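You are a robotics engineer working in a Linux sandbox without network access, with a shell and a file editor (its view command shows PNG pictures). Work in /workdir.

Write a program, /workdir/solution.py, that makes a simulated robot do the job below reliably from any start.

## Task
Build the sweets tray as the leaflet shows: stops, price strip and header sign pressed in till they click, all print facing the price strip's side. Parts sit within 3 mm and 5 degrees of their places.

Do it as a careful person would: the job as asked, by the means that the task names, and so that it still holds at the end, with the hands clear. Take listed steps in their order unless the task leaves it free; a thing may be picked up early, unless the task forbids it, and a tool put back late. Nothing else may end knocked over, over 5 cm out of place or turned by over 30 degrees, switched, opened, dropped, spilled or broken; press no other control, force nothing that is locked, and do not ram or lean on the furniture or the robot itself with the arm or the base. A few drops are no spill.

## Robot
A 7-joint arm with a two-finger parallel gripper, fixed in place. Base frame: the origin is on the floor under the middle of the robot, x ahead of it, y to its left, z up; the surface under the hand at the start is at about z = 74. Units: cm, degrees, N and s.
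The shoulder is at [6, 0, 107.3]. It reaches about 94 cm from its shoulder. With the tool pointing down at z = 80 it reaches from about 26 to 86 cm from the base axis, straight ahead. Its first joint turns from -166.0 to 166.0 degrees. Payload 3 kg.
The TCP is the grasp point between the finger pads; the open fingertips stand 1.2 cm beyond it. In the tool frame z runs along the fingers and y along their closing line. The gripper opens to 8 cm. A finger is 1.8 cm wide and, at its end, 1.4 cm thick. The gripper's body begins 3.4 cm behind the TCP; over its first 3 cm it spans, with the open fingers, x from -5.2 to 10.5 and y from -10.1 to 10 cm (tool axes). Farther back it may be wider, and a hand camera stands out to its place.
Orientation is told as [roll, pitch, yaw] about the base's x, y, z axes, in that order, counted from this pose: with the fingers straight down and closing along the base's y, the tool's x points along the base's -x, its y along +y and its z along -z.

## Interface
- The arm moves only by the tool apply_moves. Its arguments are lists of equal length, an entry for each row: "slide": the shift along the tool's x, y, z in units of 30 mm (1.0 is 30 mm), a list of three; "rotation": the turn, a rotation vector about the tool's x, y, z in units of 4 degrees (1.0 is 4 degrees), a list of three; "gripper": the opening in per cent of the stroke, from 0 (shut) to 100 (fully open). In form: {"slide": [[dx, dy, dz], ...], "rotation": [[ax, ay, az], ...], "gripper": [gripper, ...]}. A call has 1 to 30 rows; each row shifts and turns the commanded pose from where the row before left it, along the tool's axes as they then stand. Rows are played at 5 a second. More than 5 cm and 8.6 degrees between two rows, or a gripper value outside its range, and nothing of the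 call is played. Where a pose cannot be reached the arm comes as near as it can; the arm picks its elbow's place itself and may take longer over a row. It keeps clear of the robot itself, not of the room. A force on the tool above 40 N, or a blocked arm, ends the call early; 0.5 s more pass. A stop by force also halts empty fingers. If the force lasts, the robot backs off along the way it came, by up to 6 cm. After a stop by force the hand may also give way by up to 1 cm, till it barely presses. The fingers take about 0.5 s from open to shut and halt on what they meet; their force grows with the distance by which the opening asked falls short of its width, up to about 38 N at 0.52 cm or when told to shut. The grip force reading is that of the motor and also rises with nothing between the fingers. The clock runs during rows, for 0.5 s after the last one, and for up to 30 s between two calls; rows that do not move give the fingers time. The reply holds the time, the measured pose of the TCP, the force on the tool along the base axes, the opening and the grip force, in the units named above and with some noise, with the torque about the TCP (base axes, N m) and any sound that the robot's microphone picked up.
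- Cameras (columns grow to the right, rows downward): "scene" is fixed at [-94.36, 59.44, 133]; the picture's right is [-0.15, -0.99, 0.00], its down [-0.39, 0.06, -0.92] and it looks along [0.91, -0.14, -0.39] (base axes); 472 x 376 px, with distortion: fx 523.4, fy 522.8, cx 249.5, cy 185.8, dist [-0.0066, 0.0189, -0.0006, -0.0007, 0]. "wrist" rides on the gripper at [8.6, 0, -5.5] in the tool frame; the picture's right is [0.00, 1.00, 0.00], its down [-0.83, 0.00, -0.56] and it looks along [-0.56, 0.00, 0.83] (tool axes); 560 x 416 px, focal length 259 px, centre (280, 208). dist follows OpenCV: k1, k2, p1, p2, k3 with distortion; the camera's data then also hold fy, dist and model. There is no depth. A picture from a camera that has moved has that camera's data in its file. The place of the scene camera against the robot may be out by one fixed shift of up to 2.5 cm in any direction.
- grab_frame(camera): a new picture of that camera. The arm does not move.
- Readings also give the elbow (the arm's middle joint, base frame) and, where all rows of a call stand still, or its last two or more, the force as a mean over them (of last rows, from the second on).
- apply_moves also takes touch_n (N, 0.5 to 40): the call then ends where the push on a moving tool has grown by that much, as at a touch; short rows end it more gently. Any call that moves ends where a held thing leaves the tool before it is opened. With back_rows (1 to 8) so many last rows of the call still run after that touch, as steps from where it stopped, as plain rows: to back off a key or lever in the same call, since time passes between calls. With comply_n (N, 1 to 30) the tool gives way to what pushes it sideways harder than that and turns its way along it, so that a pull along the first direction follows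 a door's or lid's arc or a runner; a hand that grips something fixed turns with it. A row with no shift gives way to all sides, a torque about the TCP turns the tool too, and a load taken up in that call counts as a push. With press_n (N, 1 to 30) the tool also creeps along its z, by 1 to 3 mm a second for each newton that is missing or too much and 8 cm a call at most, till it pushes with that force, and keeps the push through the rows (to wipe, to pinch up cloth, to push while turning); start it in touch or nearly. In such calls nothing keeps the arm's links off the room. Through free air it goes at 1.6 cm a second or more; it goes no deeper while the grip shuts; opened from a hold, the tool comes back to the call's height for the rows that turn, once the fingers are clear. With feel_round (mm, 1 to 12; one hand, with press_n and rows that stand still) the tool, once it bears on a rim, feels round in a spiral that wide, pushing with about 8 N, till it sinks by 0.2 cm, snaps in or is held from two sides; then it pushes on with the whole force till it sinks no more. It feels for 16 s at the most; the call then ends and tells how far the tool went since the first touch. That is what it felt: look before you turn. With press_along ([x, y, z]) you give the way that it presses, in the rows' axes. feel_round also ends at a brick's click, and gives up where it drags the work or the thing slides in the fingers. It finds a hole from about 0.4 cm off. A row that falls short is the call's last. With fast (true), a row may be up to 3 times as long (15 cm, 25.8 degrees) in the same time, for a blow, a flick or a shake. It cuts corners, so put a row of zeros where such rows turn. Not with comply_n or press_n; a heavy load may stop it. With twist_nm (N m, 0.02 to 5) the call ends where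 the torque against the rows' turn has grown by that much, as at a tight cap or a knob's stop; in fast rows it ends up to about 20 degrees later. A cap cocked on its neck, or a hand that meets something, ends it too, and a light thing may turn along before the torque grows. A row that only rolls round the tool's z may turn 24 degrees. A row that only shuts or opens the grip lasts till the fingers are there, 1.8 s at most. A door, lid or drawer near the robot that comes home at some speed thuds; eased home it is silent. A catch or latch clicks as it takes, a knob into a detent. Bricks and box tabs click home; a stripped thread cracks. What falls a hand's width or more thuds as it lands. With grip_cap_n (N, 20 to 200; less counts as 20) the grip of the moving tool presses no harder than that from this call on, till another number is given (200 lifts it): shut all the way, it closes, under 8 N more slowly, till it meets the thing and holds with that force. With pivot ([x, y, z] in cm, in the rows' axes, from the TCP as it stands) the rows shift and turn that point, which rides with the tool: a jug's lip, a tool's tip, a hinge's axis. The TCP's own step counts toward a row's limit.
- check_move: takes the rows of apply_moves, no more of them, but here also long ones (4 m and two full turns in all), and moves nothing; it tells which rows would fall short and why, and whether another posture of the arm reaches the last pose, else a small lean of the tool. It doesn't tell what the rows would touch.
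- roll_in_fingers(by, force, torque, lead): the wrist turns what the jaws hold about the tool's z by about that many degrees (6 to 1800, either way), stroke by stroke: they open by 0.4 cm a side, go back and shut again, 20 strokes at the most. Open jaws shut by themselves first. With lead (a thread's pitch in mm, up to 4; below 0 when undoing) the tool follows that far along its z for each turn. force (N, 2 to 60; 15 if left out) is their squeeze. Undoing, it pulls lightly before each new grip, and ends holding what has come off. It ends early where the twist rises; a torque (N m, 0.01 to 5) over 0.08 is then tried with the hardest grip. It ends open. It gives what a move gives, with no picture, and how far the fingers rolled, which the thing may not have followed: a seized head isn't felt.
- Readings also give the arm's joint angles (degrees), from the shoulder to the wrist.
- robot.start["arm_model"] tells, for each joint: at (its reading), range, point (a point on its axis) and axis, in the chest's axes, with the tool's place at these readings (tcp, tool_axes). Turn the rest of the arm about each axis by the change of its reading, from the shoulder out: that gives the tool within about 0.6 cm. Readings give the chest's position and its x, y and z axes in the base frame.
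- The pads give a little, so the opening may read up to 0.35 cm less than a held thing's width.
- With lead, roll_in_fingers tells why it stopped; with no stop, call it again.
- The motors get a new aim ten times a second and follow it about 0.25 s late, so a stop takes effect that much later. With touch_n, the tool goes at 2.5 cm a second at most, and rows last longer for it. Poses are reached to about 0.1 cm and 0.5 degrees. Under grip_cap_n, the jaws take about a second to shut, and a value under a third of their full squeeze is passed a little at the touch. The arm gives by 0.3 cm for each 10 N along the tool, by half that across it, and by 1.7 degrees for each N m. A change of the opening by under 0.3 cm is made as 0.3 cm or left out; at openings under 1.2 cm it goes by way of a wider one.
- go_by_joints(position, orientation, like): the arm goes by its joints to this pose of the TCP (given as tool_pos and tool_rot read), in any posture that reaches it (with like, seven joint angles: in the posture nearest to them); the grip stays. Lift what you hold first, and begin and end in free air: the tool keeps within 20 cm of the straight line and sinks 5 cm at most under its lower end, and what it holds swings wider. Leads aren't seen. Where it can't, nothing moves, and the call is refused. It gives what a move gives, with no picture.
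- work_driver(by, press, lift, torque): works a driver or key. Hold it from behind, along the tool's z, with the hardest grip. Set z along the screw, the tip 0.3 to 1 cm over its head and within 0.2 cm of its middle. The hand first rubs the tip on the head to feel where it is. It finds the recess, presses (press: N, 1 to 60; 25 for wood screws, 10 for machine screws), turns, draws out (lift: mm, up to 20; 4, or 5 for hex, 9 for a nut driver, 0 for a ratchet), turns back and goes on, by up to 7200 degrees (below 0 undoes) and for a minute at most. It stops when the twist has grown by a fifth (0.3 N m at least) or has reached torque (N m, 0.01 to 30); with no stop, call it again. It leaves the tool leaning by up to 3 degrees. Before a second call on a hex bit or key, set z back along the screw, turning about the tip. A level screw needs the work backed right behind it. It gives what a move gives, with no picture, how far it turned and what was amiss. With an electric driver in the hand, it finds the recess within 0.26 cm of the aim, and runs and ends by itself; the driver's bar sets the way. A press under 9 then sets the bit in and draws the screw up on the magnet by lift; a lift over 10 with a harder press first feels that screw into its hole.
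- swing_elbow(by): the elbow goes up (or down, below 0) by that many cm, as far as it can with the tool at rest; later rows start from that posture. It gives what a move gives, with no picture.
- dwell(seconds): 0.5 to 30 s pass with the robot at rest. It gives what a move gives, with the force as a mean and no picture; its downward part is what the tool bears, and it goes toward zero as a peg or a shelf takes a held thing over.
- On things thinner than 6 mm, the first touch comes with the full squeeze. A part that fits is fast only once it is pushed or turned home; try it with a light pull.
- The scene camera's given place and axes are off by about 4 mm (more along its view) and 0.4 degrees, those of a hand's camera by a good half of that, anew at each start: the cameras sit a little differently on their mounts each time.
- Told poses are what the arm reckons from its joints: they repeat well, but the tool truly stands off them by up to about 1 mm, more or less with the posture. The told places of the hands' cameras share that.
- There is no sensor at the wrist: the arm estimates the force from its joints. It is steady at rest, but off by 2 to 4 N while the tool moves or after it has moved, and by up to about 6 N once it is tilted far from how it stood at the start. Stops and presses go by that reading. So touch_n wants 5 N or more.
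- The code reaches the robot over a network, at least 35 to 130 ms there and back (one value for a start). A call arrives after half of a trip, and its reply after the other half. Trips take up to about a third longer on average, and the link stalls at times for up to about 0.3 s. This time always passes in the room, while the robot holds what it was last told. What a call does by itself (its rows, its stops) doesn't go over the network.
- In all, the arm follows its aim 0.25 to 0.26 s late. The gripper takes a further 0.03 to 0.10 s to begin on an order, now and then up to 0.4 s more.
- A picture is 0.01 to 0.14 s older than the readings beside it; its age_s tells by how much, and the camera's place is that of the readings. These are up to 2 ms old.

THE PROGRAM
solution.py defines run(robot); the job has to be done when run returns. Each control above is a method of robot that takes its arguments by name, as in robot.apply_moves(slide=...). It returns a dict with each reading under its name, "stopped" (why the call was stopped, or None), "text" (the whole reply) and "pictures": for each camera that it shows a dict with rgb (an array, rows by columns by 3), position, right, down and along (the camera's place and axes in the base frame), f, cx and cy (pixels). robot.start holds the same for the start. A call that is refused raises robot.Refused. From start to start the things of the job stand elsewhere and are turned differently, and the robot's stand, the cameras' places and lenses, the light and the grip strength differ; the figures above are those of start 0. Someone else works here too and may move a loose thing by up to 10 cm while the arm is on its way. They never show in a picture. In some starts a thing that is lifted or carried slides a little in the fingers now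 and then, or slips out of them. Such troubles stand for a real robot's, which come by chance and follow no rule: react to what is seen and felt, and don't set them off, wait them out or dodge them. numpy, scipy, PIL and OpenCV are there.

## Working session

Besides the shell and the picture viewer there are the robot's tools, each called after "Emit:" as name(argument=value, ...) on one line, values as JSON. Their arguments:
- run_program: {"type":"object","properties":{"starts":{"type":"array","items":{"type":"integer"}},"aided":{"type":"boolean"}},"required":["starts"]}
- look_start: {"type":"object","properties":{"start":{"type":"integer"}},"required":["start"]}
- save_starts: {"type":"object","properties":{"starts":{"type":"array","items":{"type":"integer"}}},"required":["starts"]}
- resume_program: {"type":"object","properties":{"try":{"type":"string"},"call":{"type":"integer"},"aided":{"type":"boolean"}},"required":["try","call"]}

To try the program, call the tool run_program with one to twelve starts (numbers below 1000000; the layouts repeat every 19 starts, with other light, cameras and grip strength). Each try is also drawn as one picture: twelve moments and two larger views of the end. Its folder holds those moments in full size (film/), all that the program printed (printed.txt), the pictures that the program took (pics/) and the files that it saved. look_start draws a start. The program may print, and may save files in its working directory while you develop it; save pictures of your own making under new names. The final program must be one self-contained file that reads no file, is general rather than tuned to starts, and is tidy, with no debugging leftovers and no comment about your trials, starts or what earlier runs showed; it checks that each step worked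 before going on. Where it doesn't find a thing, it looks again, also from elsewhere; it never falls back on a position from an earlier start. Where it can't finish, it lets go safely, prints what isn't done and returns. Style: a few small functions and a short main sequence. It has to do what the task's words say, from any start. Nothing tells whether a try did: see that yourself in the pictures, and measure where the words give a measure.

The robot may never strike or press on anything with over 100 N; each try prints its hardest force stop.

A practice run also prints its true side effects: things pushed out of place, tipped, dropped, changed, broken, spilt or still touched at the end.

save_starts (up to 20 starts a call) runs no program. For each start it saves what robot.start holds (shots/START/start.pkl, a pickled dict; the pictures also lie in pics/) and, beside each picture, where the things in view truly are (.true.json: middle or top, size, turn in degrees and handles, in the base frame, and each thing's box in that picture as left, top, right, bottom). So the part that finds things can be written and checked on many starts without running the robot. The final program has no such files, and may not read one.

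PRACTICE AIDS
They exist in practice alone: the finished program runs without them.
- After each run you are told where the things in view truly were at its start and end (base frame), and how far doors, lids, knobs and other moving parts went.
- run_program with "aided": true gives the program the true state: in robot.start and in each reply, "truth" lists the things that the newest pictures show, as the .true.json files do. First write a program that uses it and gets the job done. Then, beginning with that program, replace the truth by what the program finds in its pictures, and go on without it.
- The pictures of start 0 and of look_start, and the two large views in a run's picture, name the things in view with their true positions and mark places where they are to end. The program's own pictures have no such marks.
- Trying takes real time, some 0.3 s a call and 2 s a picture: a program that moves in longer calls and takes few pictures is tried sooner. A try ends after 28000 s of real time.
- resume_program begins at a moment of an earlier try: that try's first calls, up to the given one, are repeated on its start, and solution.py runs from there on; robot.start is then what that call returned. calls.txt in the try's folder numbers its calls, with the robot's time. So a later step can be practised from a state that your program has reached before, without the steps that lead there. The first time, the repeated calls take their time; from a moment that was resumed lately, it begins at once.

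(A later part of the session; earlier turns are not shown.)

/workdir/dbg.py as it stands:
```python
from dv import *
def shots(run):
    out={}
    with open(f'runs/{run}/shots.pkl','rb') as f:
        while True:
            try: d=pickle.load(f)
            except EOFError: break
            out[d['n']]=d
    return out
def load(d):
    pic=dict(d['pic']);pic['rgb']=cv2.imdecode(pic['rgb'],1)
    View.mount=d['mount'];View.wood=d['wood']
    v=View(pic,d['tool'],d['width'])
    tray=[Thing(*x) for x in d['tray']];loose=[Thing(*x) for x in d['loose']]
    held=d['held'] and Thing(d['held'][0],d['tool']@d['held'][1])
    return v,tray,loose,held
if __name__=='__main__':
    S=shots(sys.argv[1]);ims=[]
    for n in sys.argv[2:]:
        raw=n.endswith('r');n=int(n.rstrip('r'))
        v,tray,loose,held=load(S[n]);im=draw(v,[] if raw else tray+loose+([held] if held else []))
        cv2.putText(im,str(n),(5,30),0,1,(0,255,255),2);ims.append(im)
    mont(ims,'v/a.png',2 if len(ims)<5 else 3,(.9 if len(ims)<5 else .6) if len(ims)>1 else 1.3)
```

```bash
cd /workdir && grep -n "MOVE strip" runs/034_start3082/printed.txt | head -3; awk '/MOVE strip/{f=1} f' runs/034_start3082/printed.txt | grep -v "  check \(wide\|narrow\|pusher\|div\|stop\)" | cut -c1-260 | head -70; cat runs/034_start3082/calls.txt | head -3; ls runs/034_start3082
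```

```text
220:[  767 p101] MOVE strip [ 21.8  45.3  74.9 129.3   0.    0.    1. ] cost 11.1 grip [12.1   0.    2.35] 2.2 lean 0 skew (0, 0) ('strip', 0, -9.6, 0)
242:[  844 p111] MOVE strip [ 55.2  30.6  77.4 -35.   -0.   -0.   -1. ] cost 27.9 grip [-12.1   0.   -0.2] 2.2 lean 65 skew (0, 0) ('stage', array([-1.,  0.,  0.]))
249:[  893 p115] MOVE strip [24.5 52.1 86.8  1.3 -1.   0.   0. ] cost 14.3 grip [-12.1    0.     2.35] 2.2 lean 26 skew (0, 0) ('strip', 0, -9.6, 0)
[  767 p101] MOVE strip [ 21.8  45.3  74.9 129.3   0.    0.    1. ] cost 11.1 grip [12.1   0.    2.35] 2.2 lean 0 skew (0, 0) ('strip', 0, -9.6, 0)
[  767 p101] travel [82. 55. 83.  0.  0. 48.] top 13.0 end 0.0
[  779 p102]   see strip show 0.34 paint 0.96 edges 0.99 moved 0.35 0.9 True 
[  786 p103]   gripped 2.17 2.2 36.5 [1.4, 0.8, 0.2] [ 0.   -0.06  0.03  0.1  -0.19  0.24]
[  787 p103] travel [ 22.  64.  82.   0.  -0. -56.] top 13.4 end 3.3
[  800 p104]   in hand [ 0.06 -0.08 -0.02  0.05  0.04  0.  ] [1.29 0.92 0.99 0.93]  w 2.17 
[  803 p105]   in hand [ 0.09 -0.05 -0.01  0.03  0.06  0.05] [1.27 0.93 0.97 0.91]  w 2.17 
[  804 p105]   aimed [ 0.04  0.06  0.    0.25 -0.03 -0.21]
[  807 p105]   inserted left -0.2 False [-0.01  0.1  -0.19 -0.05  0.07 -0.31] [3.4, -0.1, 0.8] []
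[  810 p106]   check strip [ 0.12  0.06  0.01  0.    0.01 -0.55] [2.86 0.96 0.91] [2.87 0.96 0.91]
[  810 p106] travel [32. 58. 83.  0. -0. 24.] top 13.0 end 1.5
[  823 p107]   top 0.8
[  825 p107] LOST strip
[  825 p107] travel [ 32.  56.  90.  -0.   0. -80.] top 15.7 end 0.0
[  830 p108] travel [32. 56. 90. -0.  0.  0.] top 15.7 end 0.0
[  834 p109] travel [32. 56. 90. -0.  0. 80.] top 15.7 end 0.0
[  838 p110] travel [ 32.  56.  90.  -0.   0. 170.] top 15.7 end 0.0
[  844 p110]   twist 26.8 [5.0, 17.8, 26.8, 125.5, -12.8, 39.0, -161.3]
[  844 p111]   detect strip 11 [2.7  0.92 0.88]
[  844 p111]   found strip [ 55.2  30.6  77.4 -35.   -0.   -0.   -1. ] None 
[  844 p111] TROUBLE  []
Trying again: the strip stands too high.
[  844 p111] MOVE strip [ 55.2  30.6  77.4 -35.   -0.   -0.   -1. ] cost 27.9 grip [-12.1   0.   -0.2] 2.2 lean 65 skew (0, 0) ('stage', array([-1.,  0.,  0.]))
[  844 p111] travel [ 50.  53.  82.   7. -65.  94.] top 15.7 end 0.0
[  872 p113]   gripped 2.19 2.2 36.0 [-1.0, -0.7, -3.0] [ 0.03  0.   -0.    0.17  0.1   0.2 ]
[  874 p113] travel [ 72.  55. 101.   7. -21. -72.] top 28.1 end 0.0
[  886 p114]   in hand [-0.03 -0.07  0.   -0.1   0.02  0.05] [1.21 0.93 0.89 0.86]  w 2.19 
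[  889 p114]   set down False [1.4, 1.3, 1.5] 0.07
[  893 p114]   found strip [24.5 52.  86.8  0.  -1.   0.   0. ] None 
[  893 p115] MOVE strip [24.5 52.1 86.8  1.3 -1.   0.   0. ] cost 14.3 grip [-12.1    0.     2.35] 2.2 lean 26 skew (0, 0) ('strip', 0, -9.6, 0)
[  893 p115] travel [ 66.  57. 105. -11.  24. 115.] top 30.9 end 0.0
[  906 p115]   twist 35.7 [91.5, 15.8, -35.7, 104.0, 30.5, 81.2, -135.7]
[  912 p117]   gripped 2.17 2.2 35.7 [2.5, 0.9, -0.2] [ 0.04 -0.01 -0.07 -0.29  0.2  -0.59]
[  914 p117] travel [ 44.  54.  82.  13. -63. 102.] top 28.3 end 3.3
[  922 p118]   in hand [-0.   -0.07 -0.03 -0.26  0.39  0.19] [0.95 0.95 0.58 0.63]  w 2.17 
[  922 p118]   see blue tag show 0.28 paint 0.89 edges 0.84 moved 0.31 0.5 False err [ 0.3 -0.1  0. ] tilt 0/0
[  926 p119]   in hand [ 0.01 -0.1  -0.02 -0.25  0.3   0.2 ] [0.94 0.95 0.56 0.62]  w 2.17 
[  926 p119]   aimed [ 0.05  0.01  0.04 -0.13  0.22  0.09]
[  929 p119]   inserted left -0.19 False [-0.06  0.02 -0.24 -0.13  0.22  0.09] [1.4, 0.2, -2.8] []
[  932 p120]   check strip [-0.01 -0.01  0.03 -0.   -0.03 -0.15] [2.27 0.95 0.32] [2.27 0.96 0.32]
[  932 p120] LOST strip
[  932 p120] travel [ 32.  56.  90.  -0.   0. 170.] top 15.7 end 0.0
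[  939 p121] travel [32. 56. 90. -0.  0. 80.] top 15.7 end 0.0
[  942 p122] travel [32. 56. 90. -0.  0.  0.] top 15.7 end 0.0
[  949 p123] travel [ 32.  56.  90.  -0.   0. -80.] top 15.7 end 0.0
[  955 p123]   twist 29.9 [61.7, 18.8, -29.9, 124.8, 14.1, 39.8, 70.1]
[  955 p124]   detect strip 10 [2.72 0.91 0.92]
[  955 p124]   found strip [ 55.   30.5  76.7 -34.6   0.   -0.   -1. ] None 
[  955 p124] PUSH strip [ 55.   30.5  76.7 -34.6   0.   -0.   -1. ] [ 46.54  54.6   78.41  -0.     0.   165.36] [-11.46   9.12   1.68] [ 2.5  -4.33  0.  ]
[  955 p124] travel [ 47.  55.  85.  -0.   0. 165.] top 15.7 end 0.0
[ 1003 p125]   pushed [ 0.38 -0.78 -0.03] [0.0, 1.1, 0.2] ["stopped in row 3: the force on the tool changed by as much as was asked; the commanded pose now lies on the row's line, as far along as the tool got"]
[ 1005 p125] LOST strip
[ 1005 p125] travel [ 31.  56.  90.  -0.   0. 170.] top 15.7 end 0.0
[ 1009 p126] travel [31. 56. 90. -0.  0. 80.] top 15.8 end 0.0
[ 1013 p127] travel [31. 56. 90. -0.  0.  0.] top 15.8 end 0.0
[ 1017 p128] travel [ 31.  56.  90.  -0.   0. -80.] top 15.7 end 0.0
[ 1023 p128]   twist 26.7 [57.8, 17.8, -26.7, 125.5, 12.1, 39.5, 71.4]
[ 1023 p129]   detect strip 11 [2.79 0.89 0.9 ]
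[ 1023 p129]   found strip [ 55.3  30.2  76.8 -33.9   0.   -0.   -1. ] None 
[ 1023 p129] PUSH strip [ 55.3  30.2  76.8 -33.9   0.   -0.   -1. ] [ 46.03  54.39  78.44  -0.     0.   165.42] [-11.54   9.     1.68] [ 2.5  -4.33  0.  ]
[ 1023 p129] travel [ 46.  54.  85.  -0.   0. 165.] top 15.7 end 0.0
[ 1073 p130]   pushed [ 0.09 -0.47 -0.13] [0.4, 2.0, -0.8] ["stopped in row 30: the force on the tool changed by as much as was asked; the commanded pose now lies on the row's line, as far along as the tool got"]
[ 1076 p130] LOST strip
[ 1076 p130] travel [ 31.  56.  90.  -0.   0. 170.] top 15.8 end 0.0
[ 1082 p131] travel [31. 56. 90. -0.  0. 80.] top 15.8 end 0.0
[ 1086 p132] travel [31. 56. 90. -0.  0.  0.] top 15.8 end 0.0
[ 1089 p133] travel [ 31.  56.  90.  -0.   0. -80.] top 15.8 end 0.0
[ 1096 p134]   detect strip 10 [2.83 0.91 0.93]
[ 1096 p134]   found strip [ 55.2  30.2  76.7 -33.9   0.   -0.   -1. ] None 
[ 1096 p134] PUSH strip [ 55.2  30.2  76.7 -33.9   0.   -0.   -1. ] [ 46.11  54.37  78.42  -0.     0.   165.41] [-11.55   8.98   1.68] [ 2.5  -4.33  0.  ]
1 7.8 s apply_moves
2 7.9 s grab_frame
3 10.1 s apply_moves
calls.txt
film
film.png
pics
printed.txt
shots.pkl
solution.py
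track.txt
```

```bash
cd /workdir && awk '/MOVE .* tag/{f=1} f' runs/034_start3074/printed.txt | grep -v "  check \(wide\|narrow\|pusher\|div\|stop\)" | cut -c1-260 | head -70; head -30 runs/034_start3074/printed.txt | cut -c1-200
```

```text
[  788 p102] MOVE green tag [  45.8  -29.3   75.8 -105.6    0.     0.     1. ] cost 4.5 grip [0.  0.  3.2] 4.6 lean 0 skew (0, 0) ('green tag', 0.0, -9.6, 0.8)
[  788 p102] travel [-36.  49.  84.   0.  -0.  21.] top 13.0 end 0.0
[  802 p104]   gripped 4.52 4.6 36.9 [0.7, 0.8, 0.9] [ 0.04 -0.06  0.03 -0.11  0.5   0.68]
[  804 p104] travel [ -3.  64.  84.  -0.   1. -87.] top 14.3 end 2.5
[  808 p104] TROUBLE  ['heard: thud', 'stopped in row 12: the held thing left the tool; the commanded pose is now the measured one']
Trying again: the arm was stopped on its way (stopped in row 12: the held thing left the tool; the commanded pose is now the measured one).
[  809 p104] LOST green tag
[  813 p104] travel [ -8.  53. 102.  -0.   0. -80.] top 28.0 end 0.0
[  819 p105] travel [ -8.  53. 102.  -0.   0.   0.] top 28.0 end 0.0
[  825 p106] travel [ -8.  53. 102.  -0.   0.  80.] top 28.0 end 0.0
[  831 p107] travel [ -8.  53. 102.  -0.   0. 170.] top 28.0 end 0.0
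[  838 p108]   detect green tag 8 [2.17 0.58 0.71]
[  838 p108]   found green tag [ 88.9 -12.8  78.5   0.5   0.8  -0.6  -0.3] None err [33.8 32.3  2.7] tilt 105/0
[  838 p108] LOST green tag
[  838 p108] travel [ -9.  75.  91.  -0.   0. 170.] top 28.0 end 0.0
[  850 p109] travel [-9. 75. 91. -0.  0. 80.] top 17.5 end 0.0
[  857 p110] travel [-9. 75. 91. -0.  0.  0.] top 17.5 end 0.0
[  863 p111] travel [ -9.  75.  91.  -0.   0. -80.] top 17.5 end 0.0
[  870 p112]   detect green tag 10 [2.15 0.67 0.61]
[  870 p112]   found green tag [ 89.4 -10.6  77.7  88.2   0.3  -0.9  -0.4] None err [34.3 34.5  1.9] tilt 114/0
[  870 p112] LOST green tag
[  870 p112] TROUBLE  []
Trying again: no way to bring the green tag to its seat.
[  870 p112] travel [ -7.  72. 102.  -0.   0. -80.] top 28.0 end 0.0
[  899 p113] travel [ -7.  72. 102.  -0.   0.   0.] top 28.0 end 0.0
[  903 p114] travel [ -7.  72. 102.  -0.   0.  80.] top 28.0 end 0.0
[  906 p115] travel [ -7.  72. 102.  -0.   0. 170.] top 28.0 end 0.0
[  912 p116]   detect green tag 9 [2.32 0.67 0.66]
[  912 p116]   found green tag [ 89.3 -10.6  77.7  87.1   0.3  -0.9  -0.4] None err [34.2 34.5  1.9] tilt 114/0
[  912 p116] LOST green tag
[  912 p116] travel [ -7.  75.  91.  -0.   0. 170.] top 28.0 end 0.0
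[  920 p117] travel [-7. 75. 91. -0.  0. 80.] top 16.8 end 0.0
[  924 p118] travel [-7. 75. 91. -0.  0.  0.] top 16.7 end 0.0
[  930 p119] travel [ -7.  75.  91.  -0.   0. -80.] top 16.7 end 0.0
[  937 p120]   detect green tag 10 [2.25 0.65 0.62]
[  937 p120]   found green tag [ 89.3 -10.6  77.7  86.3   0.3  -0.9  -0.4] None err [34.2 34.5  1.9] tilt 114/0
[  937 p120] LOST green tag
[  937 p120] TROUBLE  []
Trying again: no way to bring the green tag to its seat.
[  937 p120] travel [ -7.  72. 102.  -0.   0. -80.] top 28.0 end 0.0
[  967 p121] travel [ -7.  72. 102.  -0.   0.   0.] top 28.0 end 0.0
[  971 p122] travel [ -7.  72. 102.  -0.   0.  80.] top 28.0 end 0.0
[  974 p123] travel [ -7.  72. 102.  -0.   0. 170.] top 28.0 end 0.0
[  979 p124]   detect green tag 10 [2.27 0.65 0.62]
[  979 p124]   found green tag [ 89.2 -10.6  77.7  87.4   0.3  -0.9  -0.4] None err [34.1 34.5  1.9] tilt 114/0
[  979 p124] LOST green tag
[  979 p124] travel [ -7.  75.  91.  -0.   0. 170.] top 28.0 end 0.0
[  988 p125] travel [-7. 75. 91. -0.  0. 80.] top 16.7 end 0.0
[  992 p126] travel [-7. 75. 91. -0.  0.  0.] top 16.7 end 0.0
[  997 p127] travel [ -7.  75.  91.  -0.   0. -80.] top 16.7 end 0.0
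[ 1003 p128]   detect green tag 10 [2.25 0.68 0.59]
[ 1003 p128]   found green tag [ 89.3 -10.6  77.6  85.    0.3  -0.9  -0.4] None err [34.2 34.5  1.8] tilt 114/0
[ 1003 p128] travel [-11.  64.  96.   0.  -0. -80.] top 22.0 end 0.0
[ 1015 p129] travel [-11.  64.  96.  -0.   0.   0.] top 22.0 end 0.0
[ 1018 p130] travel [-11.  64.  96.  -0.   0.  80.] top 22.0 end 0.0
[ 1022 p131] travel [-11.  64.  96.  -0.   0. 170.] top 22.0 end 0.0
[ 1028 p132]   check strip [ 0.03  0.    0.02  0.    0.01 -0.21] [2.83 0.88 0.94] [2.83 0.89 0.94]
[ 1028 p132] LOST green tag
[ 1028 p132] TROUBLE  []
Trying again: no way to bring the green tag to its seat.
[ 1028 p132] travel [ -7.  72. 102.  -0.   0. 170.] top 28.0 end 0.0
[ 1061 p133] travel [ -7.  72. 102.  -0.   0.  80.] top 28.0 end 0.0
[ 1065 p134] travel [ -7.  72. 102.  -0.   0.   0.] top 28.0 end 0.0
[ 1068 p135] travel [ -7.  72. 102.  -0.   0. -80.] top 28.0 end 0.0
[ 1074 p136]   detect green tag 10 [2.27 0.67 0.6 ]
[ 1074 p136]   found green tag [ 89.2 -10.5  77.6  84.8   0.3  -0.9  -0.4] None err [34.1 34.6  1.8] tilt 114/0
[ 1074 p136] LOST green tag
[ 1074 p136] travel [ -7.  75.  91.  -0.   0. -80.] top 28.0 end 0.0
[ 1085 p137] travel [-7. 75. 91. -0.  0.  0.] top 16.7 end 0.0
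[ 1088 p138] travel [-7. 75. 91. -0.  0. 80.] top 16.6 end 0.0
[    0 p0] travel [-40.  36. 112.  -0.   0.   0.] top 38.0 end 0.0
[   10 p1] travel [-15.  36. 112.  -0.   0.   0.] top 38.0 end 0.0
[   12 p2] travel [ 10.  36. 112.  -0.   0.   0.] top 38.0 end 0.0
[   14 p3] travel [ 35.  36. 112.  -0.   0.   0.] top 38.0 end 0.0
[   16 p4] travel [ 60.  36. 112.  -0.   0.   0.] top 38.0 end 0.0
[   20 p5] travel [ 85.  36. 112.  -0.   0.   0.] top 38.1 end 0.0
[   24 p6] travel [ 85.  58. 110.  -0.   0.   0.] top 37.9 end 0.0
[   28 p7] travel [ 60.  58. 110.  -0.   0.   0.] top 36.0 end 0.0
[   31 p8] travel [ 35.  58. 110.  -0.   0.   0.] top 36.0 end 0.0
[   34 p9] travel [ 10.  58. 110.  -0.   0.   0.] top 36.2 end 0.0
[   39 p10] travel [-15.  58. 110.  -0.   0.   0.] top 36.0 end 0.0
[   44 p10]   twist 26.4 [10.6, 4.8, -26.4, 108.9, 2.4, 66.9, -1.6]
[   44 p11] travel [-40.  58. 110.  -0.   0.   0.] top 36.0 end 0.0
[   49 p11]   twist 37.5 [-3.7, 5.4, -37.5, 108.6, 3.3, 67.3, -2.5]
[   49 p12]   detect base 4 [2.65 1.   0.77]
[   49 p12]   found base [  70.3  -12.7   75.7 -180.     0.    -0.     1. ] None err [0.1 0.2 0.2] tilt 0/0
[   49 p12]   detect leaflet 8 [2.26 0.94 0.6 ]
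[   49 p12]   found leaflet [ 96.1   0.1  88.2 -87.2  -0.   -0.    1. ] None 
[   49 p12]   detect header 6 [2.62 0.86 0.76]
[   49 p12]   found header [ 80.6 -37.8  79.2 -58.3   0.    0.    1. ] None 
[   49 p12]   detect strip 7 [2.5  0.92 0.59]
[   49 p12]   found strip [ 44.7  21.4  74.9 -98.4   0.    0.    1. ] None 
[   49 p12]   detect narrow rail 6 [2.65 0.93 0.72]
[   49 p12]   found narrow rail [ 52.7  -4.2  74.8 -90.2  -0.   -0.    1. ] None err [0.  0.1 0. ] tilt 0/0
[   49 p12]   detect wide rail 7 [2.71 0.96 0.76]
[   49 p12]   found wide rail [ 45.1  -8.   74.8 -84.4   0.   -0.    1. ] None err [0.  0.2 0. ] tilt 0/0
[   49 p12]   detect pusher 11 [2.65 0.87 0.78]
[   49 p12]   found pusher [ 68.7 -47.5  76.9  93.3  -0.   -0.    1. ] None err [0.1 0.3 0. ] tilt 0/0
[   49 p12]   detect pusher 11 [2.56 0.88 0.69]
[   49 p12]   found pusher [ 59.6 -36.7  76.9  82.9   0.   -0.    1. ] None err [0.1 0.2 0. ] tilt 0/0
```

```bash
cd /workdir && python two.py 034_start3074:104,108,112,113 && cp v/a.png v/b.png && python two.py 034_start3082:105,106,107,108,109,110 ; cat two.py; tail -5 runs/034_start3074/track.txt | cut -c1-300
```

```text
from dbg import *
ims=[]
for a in sys.argv[1:]:
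    run,ns=a.split(':');S=shots(run)
    for n in ns.split(','):
        raw=n.endswith('r');n=int(n.rstrip('r'))
        v,tray,loose,held=load(S[n]);im=draw(v,[] if raw else tray+loose+([held] if held else []))
        cv2.putText(im,run+' '+str(n),(5,30),0,1,(0,255,255),2);ims.append(im)
mont(ims,'v/a.png',2 if len(ims)<5 else 3,(.8 if len(ims)<5 else .55) if len(ims)>1 else 1.2)
192 header 0 0.32 0.89 0.83 0.01 0.2 
192 blue_tag 0 0.34 0.83 0.85 0.06 0.3 err [ 0.1 -0.1  0. ] tilt 0/0
196 base 0 0.27 0.95 0.79 0.05 0.0 err [ 0.1 -0.1  0.2] tilt 0/0
196 yellow_tag 0 0.31 0.56 0.73 0.04 0.1 err [ 0.1 -0.1  0. ] tilt 0/0
196 blue_tag 0 0.36 0.80 0.79 0.02 0.3 err [ 0.1 -0.1  0. ] tilt 0/0
```

View /workdir/v/b.png

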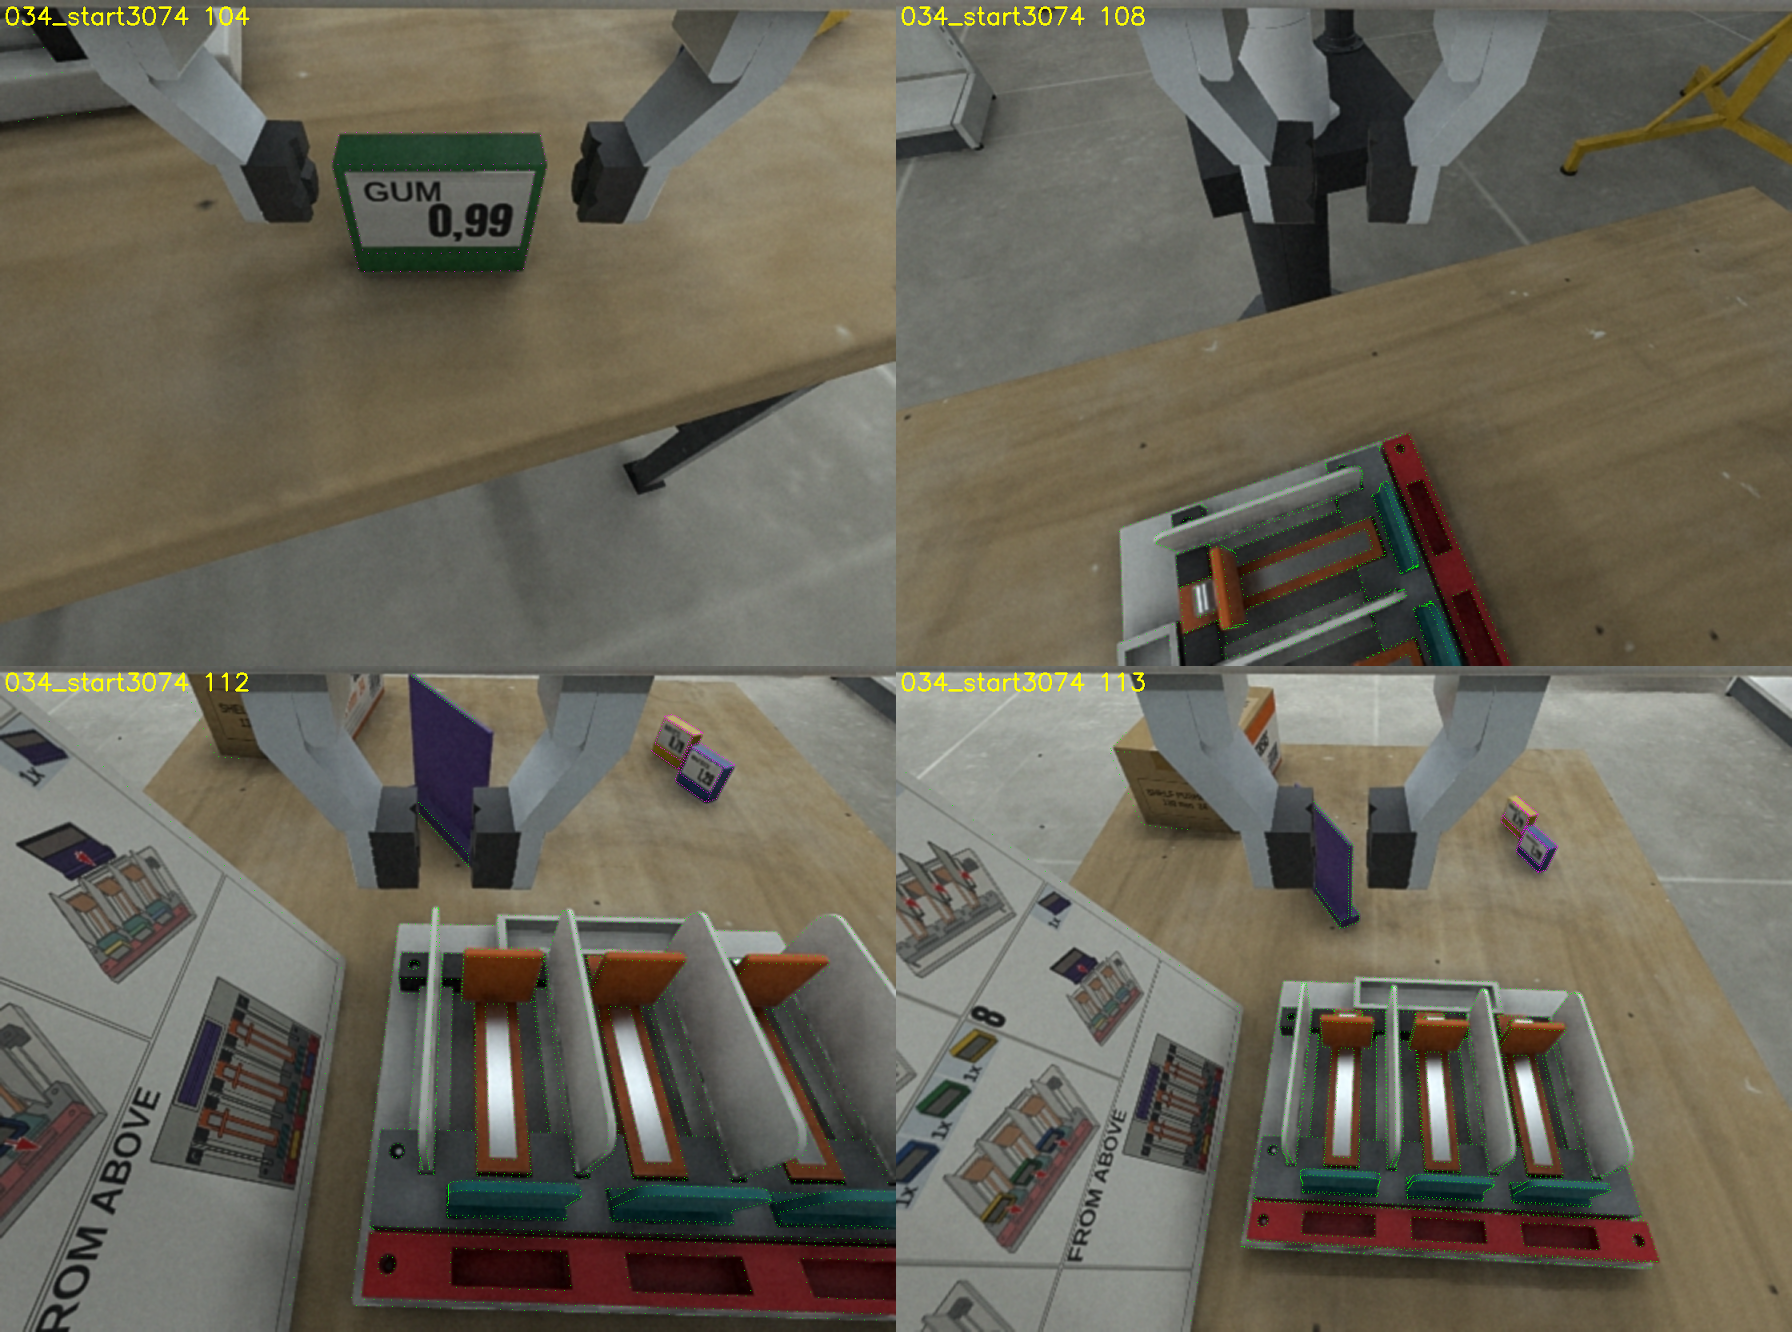

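View /workdir/v/a.png

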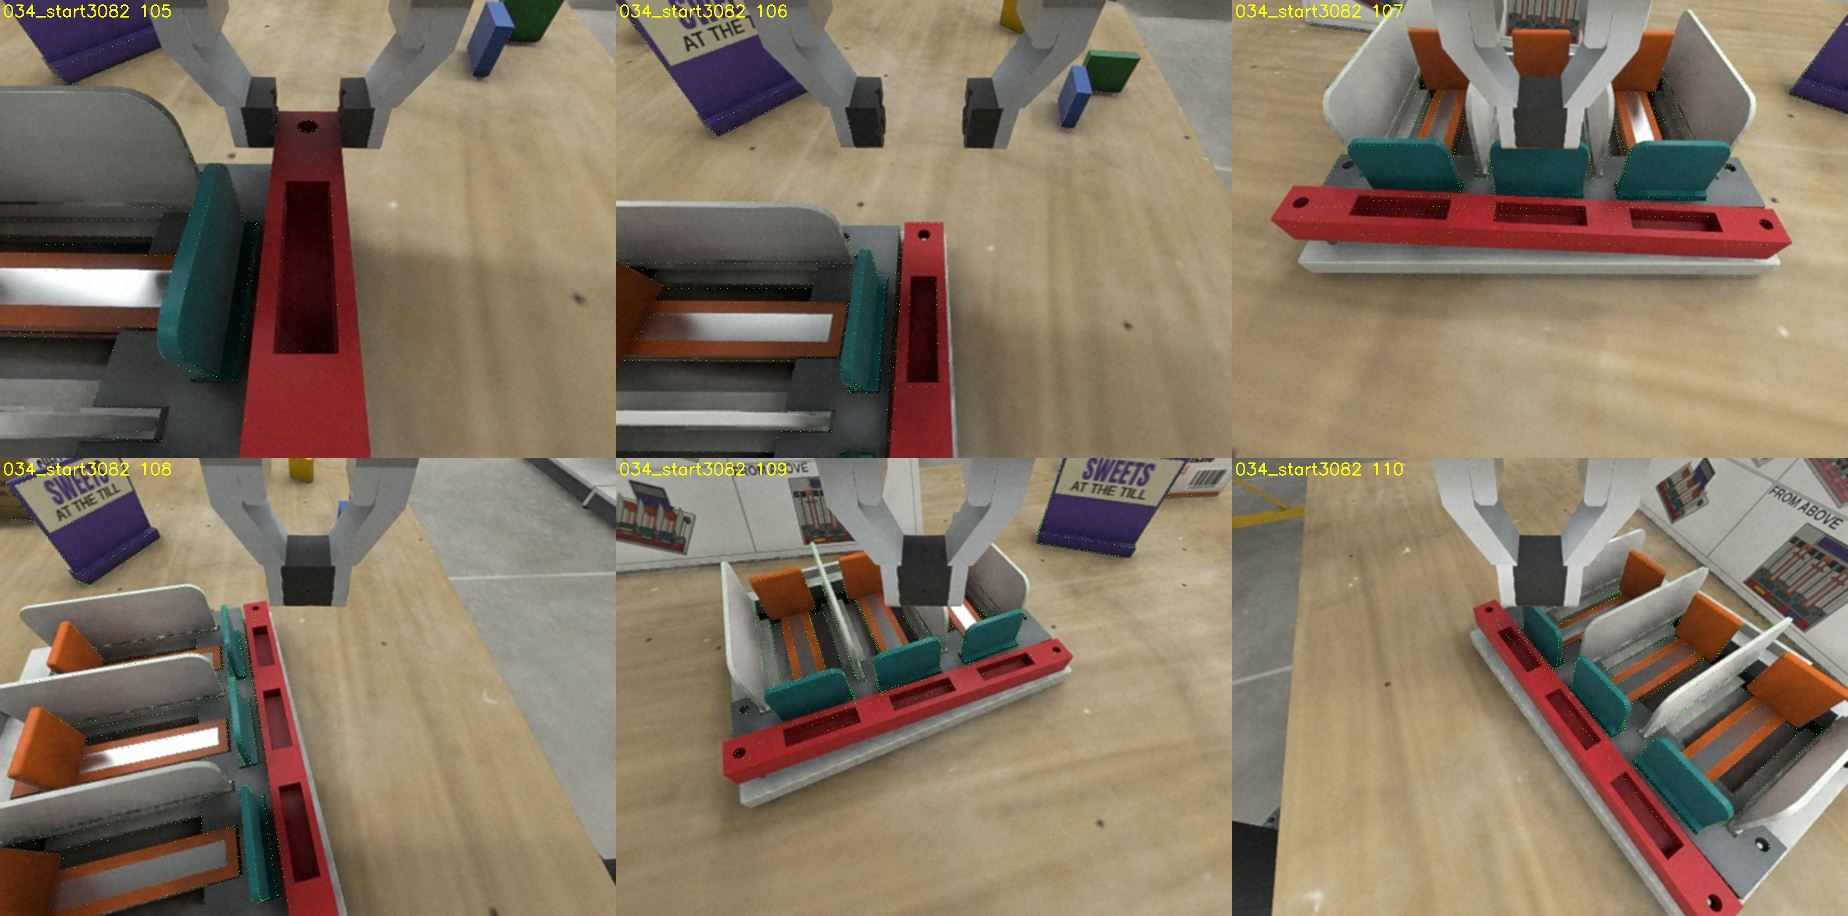

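```bash
cd /workdir && ls runs/034_start3074/film runs/034_start3074/pics | head -40; python two.py 034_start3074:105r,106r,107r,109r,110r,111r
```

```text
runs/034_start3074/film:
00_0s.png
01_34s.png
02_110s.png
03_165s.png
04_233s.png
05_367s.png
06_515s.png
07_800s.png
08_963s.png
09_1125s.png
10_1398s.png
11_1577s.png

runs/034_start3074/pics:
000_scene.json
000_scene.png
000_wrist.json
000_wrist.png
005_wrist.json
005_wrist.png
008_wrist.json
008_wrist.png
010_wrist.json
010_wrist.png
012_wrist.json
012_wrist.png
017_wrist.json
017_wrist.png
021_wrist.json
021_wrist.png
027_wrist.json
027_wrist.png
029_wrist.json
029_wrist.png
032_wrist.json
032_wrist.png
038_wrist.json
038_wrist.png
044_wrist.json
```

View /workdir/runs/034_start3074/film.png

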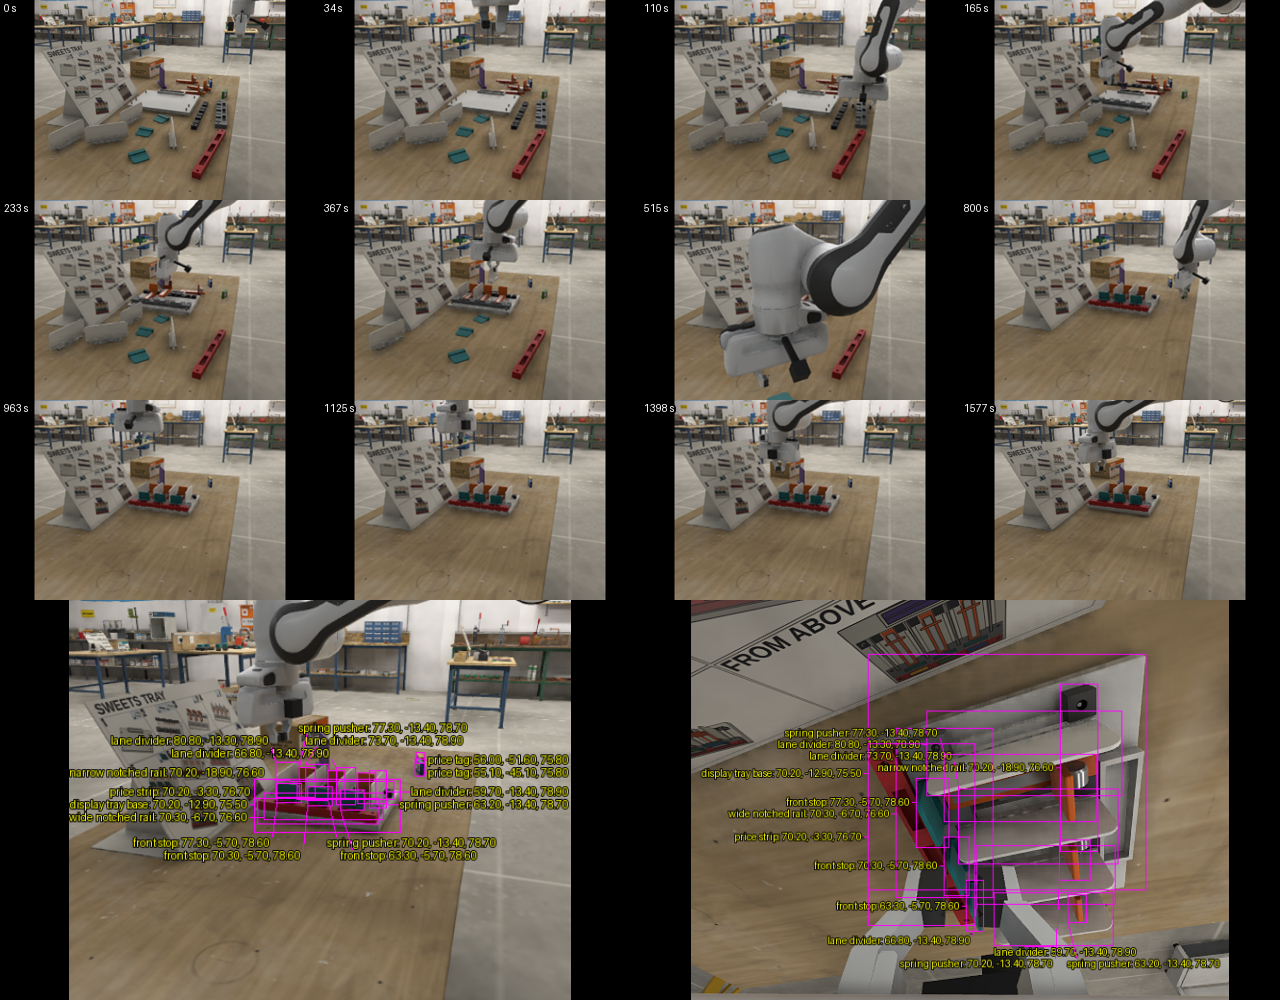

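View /workdir/v/a.png

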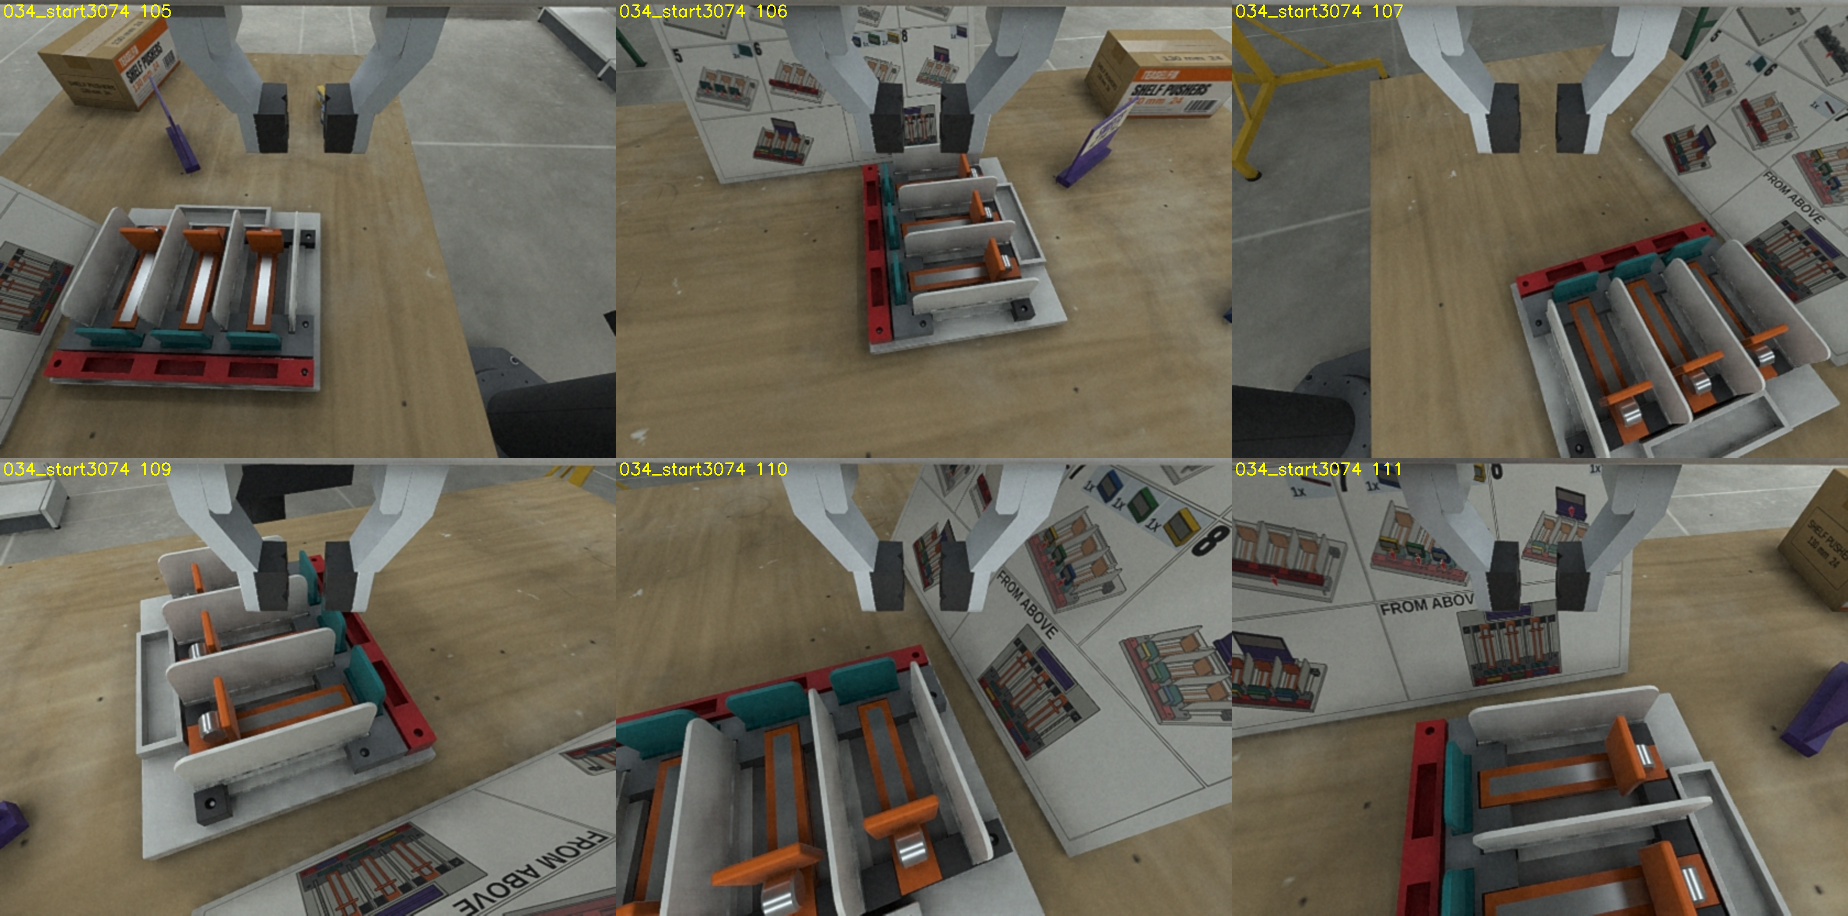

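```bash
cd /workdir && cat dbg.py; cat tcase.py; cat mkcases.py | head -40; cat build.py; cat dev*.py src/dev* 2>/dev/null | head -70
```

```text
from dv import *
def shots(run):
    out={}
    with open(f'runs/{run}/shots.pkl','rb') as f:
        while True:
            try: d=pickle.load(f)
            except EOFError: break
            out[d['n']]=d
    return out
def load(d):
    pic=dict(d['pic']);pic['rgb']=cv2.imdecode(pic['rgb'],1)
    View.mount=d['mount'];View.wood=d['wood']
    v=View(pic,d['tool'],d['width'])
    tray=[Thing(*x) for x in d['tray']];loose=[Thing(*x) for x in d['loose']]
    held=d['held'] and Thing(d['held'][0],d['tool']@d['held'][1])
    return v,tray,loose,held
if __name__=='__main__':
    S=shots(sys.argv[1]);ims=[]
    for n in sys.argv[2:]:
        raw=n.endswith('r');n=int(n.rstrip('r'))
        v,tray,loose,held=load(S[n]);im=draw(v,[] if raw else tray+loose+([held] if held else []))
        cv2.putText(im,str(n),(5,30),0,1,(0,255,255),2);ims.append(im)
    mont(ims,'v/a.png',2 if len(ims)<5 else 3,(.9 if len(ims)<5 else .6) if len(ims)>1 else 1.3)
from dbg import *
import sol
sol.log=lambda *a:None
cases=pickle.load(open('cases.pkl','rb'))
def setup(key):
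    c=cases[key];d=c['ds'][-1]
    views=[load(x)[0] for x in c['ds']];_,tray,loose,_=load(d)
    for t,s in zip(tray[1:],d['seats']): tray[0].riders[t]=s
    t=Thing(c['name'],c['last']);table=np.unpackbits(d['table']).reshape(GRID)>0
    hints=[tray[0].pose@s for p in PLACES if p[0]==t.name and p not in [tuple(x) for x in d['places']] for s in seats_of(p)]+[t.pose]
    area=within(25 if c['stage']==0 else t.shape.radius+4,t.middle)&table
    return c,t,views,tray+loose,area,hints
def ontray(key):
    c=cases[key];return not c['truth'] or any(abs(apply(inv(c['ds'][-1]['tray'][0][1]),np.array(u['centre']))[:2]).max()<15 for u in c['truth'])
def test(key):
    c,t,views,known,area,hints=setup(key);t0=time.time()
    b=detect(t,views,known,area,hints)
    e=''
    if b and c['truth']:
        m=apply(b.pose,t.shape.middle);u=min(c['truth'],key=lambda u:np.linalg.norm(m-u['centre']));e=f"err {np.linalg.norm(m-u['centre']):.1f} tilt {np.degrees(np.arccos(b.pose[2,2].clip(-1,1))):.0f}/{u['tilt']}"
    return f"{key[0][:3]}_{key[0][9:]}:{key[1]} s{c['stage']} {t.name} {b and np.array(b[:3])} {e} {time.time()-t0:.0f}s"+(' BAD' if not b or not borne_out(b) or e and float(e.split()[1])>.45 else ''),b and b.pose
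if __name__=='__main__':
    from multiprocessing import Pool
    keys=[k for k in cases if (ontray(k) if sys.argv[1]=='tray' else not ontray(k) if sys.argv[1]=='table' else any(a in f'{k[0]}:{k[1]}' or a==cases[k]['name'] for a in sys.argv[1:]))]
    out=Pool(2).map(test,keys,1)
    for s,p in out:
        if 'BAD' in s or '-v' in sys.argv: print(s)
    print(sum('BAD' in s for s,p in out),'bad of',len(out))
from dbg import *
import glob,re,os
cases=pickle.load(open('cases.pkl','rb')) if os.path.exists('cases.pkl') else {}
for pat in sys.argv[1:]:
  for f in sorted(glob.glob(f'runs/{pat}*/printed.txt')):
    run=f.split('/')[1];S=None
    L=open(f).read().split('\n')
    for i,l in enumerate(L):
        if 'TESTDROP' in l or 'Trying again' in l and ('left the tool' in l or 'slipped out' in l) or 'TROUBLE' in l and 'left the tool' in l and not 'Trying' in L[i+1]:
            lost=[m for m in L[i:i+30] if ' LOST ' in m][:1]
            if not lost: continue
            name=lost[0].split('LOST ')[1].strip()
            S=S or shots(run)
            det=[m for m in L[i:i+80] if f' detect {name}' in m][:2]
            for k,m in enumerate(det):
                n=int(re.search(r'p(\d+)',m)[1]);n0=int(re.search(r'p(\d+)',(lost+det)[k])[1])
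                if n-n0>4 or n-n0<2: continue
                ds=[S[j] for j in range(n0+1,n+1)]
                d=ds[-1];known=d['tray']+d['loose'];kind=Thing(name).kind
                tr={tuple(u['centre']):u for x in ds for u in x['truth'] if TN.get(u['name'])==kind and 'centre' in u}
                tr=[u for u in tr.values() if all(np.linalg.norm(Thing(*x).middle-u['centre'])>.6 for x in known if Thing(x[0]).kind==kind)]
                last=[p for nm,p in d['lost'] if nm==name and p is not None]
                if last: cases[run,n]=dict(name=name,ds=ds,truth=tr,last=last[-1],stage=k)
pickle.dump(cases,open('cases.pkl','wb'));print(len(cases))
import os,sys,re
src=''.join(open(f'/workdir/src/{n}').read() for n in sorted(os.listdir('/workdir/src')) if n.endswith('.py'))
if 'final' in sys.argv:
    src=''.join(l for l in src.splitlines(True) if not l.rstrip().endswith('#dev'))
else:
    src+=open('/workdir/hooks.py').read()
    for extra in sys.argv[1:]: src+=open(extra).read()
open('/workdir/solution.py','w').write(src)
compile(src,'solution.py','exec')
print(len(src.splitlines()),'lines')

def run(robot):
    arm=Arm(robot)
    def reset():
        p=arm.pose;q=arm.joints.solve(p[None])[0][0];t=arm.reading['t']
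        arm.reading=robot.go_by_joints(position=p[:3,3].tolist(),orientation=Rotation.from_matrix((p@DOWN)[:3,:3]).as_euler('xyz',degrees=True).tolist(),like=q.tolist())
        print('reset',np.round(apart(p,arm.pose),2),round(arm.reading['t']-t,1),q.round(),arm.reading['joint angles'])
    arm.follow(sweep(arm.pose,pose_from([45,60,102,0,0,0])));reset()
    arm.follow(sweep(arm.pose,pose_from([3,63,95,0,0,0])));reset()
    for spin,sl,op,z0 in [(0,0,8,77),(0,0,0,77),(0,20,8,79),(0,35,8,80),(0,55,8,84),(90,0,5,77),(90,25,5,78),(90,40,5,78),(90,50,5,79),(90,62,5,80),(90,75,5,82),(-90,0,5,77),(-90,25,5,78),(-90,35,5,79),(-90,45,5,80),(-90,60,5,83),(-90,75,5,86)]:
        hi=pose_from([3,63,92,0,sl,spin]);arm.opening=op
        arm.follow(sweep(arm.pose,hi))
        arm.follow(line(arm.pose,shift(0,0,z0-92)@hi))
        s=arm.follow(line(arm.pose,shift(0,0,74.3-92)@hi),pace=.2,touch_n=5)
        r=arm.reading;print(spin,sl,op,'h %.2f'%(arm.pose[2,3]-74),'up in tool',arm.pose[2,:3].round(3),r['contact_force'],r['moment'],r['joint angles'],s)
        if sl==0 and op==0: print(r['text'])
        arm.follow(line(arm.pose,hi))

import pickle,time
def run(robot):
    arm=Arm(robot); out=[]
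    def snap(name):
        o=robot.grab_frame(camera='wrist'); o['reading']=arm.reading; o['name']=name; o['pose']=arm.pose; out.append(o)
    p=place_from(arm.pose)
    bs=[85,60,35,10,-15,-40]
    if p[0]<22: bs=bs[::-1]
    t=time.time()
    up=shift(0,0,max(0,110-p[2]))@arm.pose
    arm.follow(line(arm.pose,up))
    for r,z,B in((36,112,bs),(58,110,bs[::-1])):
        for b in B:
            g=pose_from([b,r,z,0,0,0]); s=arm.follow(sweep(arm.pose,g)); snap(f'{r}_{b}')
            if s or apart(arm.pose,g)[0]>.1: print(b,r,s,np.round(apart(arm.pose,g),2))
    base=[t for o in out for t in o['truth'] if t['name']=='display tray base'][0]
    b,r=place_from(shift(base['centre'])@DOWN)[:2]
    for spin in(-80,0,80,170):
        g=pose_from([b,r-4,96,0,0,spin]); s=arm.follow(sweep(arm.pose,g)); snap(f'base_{spin}')
        if s or apart(arm.pose,g)[0]>.1: print(spin,s,np.round(apart(arm.pose,g),2))
    pickle.dump((robot.start,out),open('survey.pkl','wb'))
    print('done',time.time()-t,arm.reading['t'])
```

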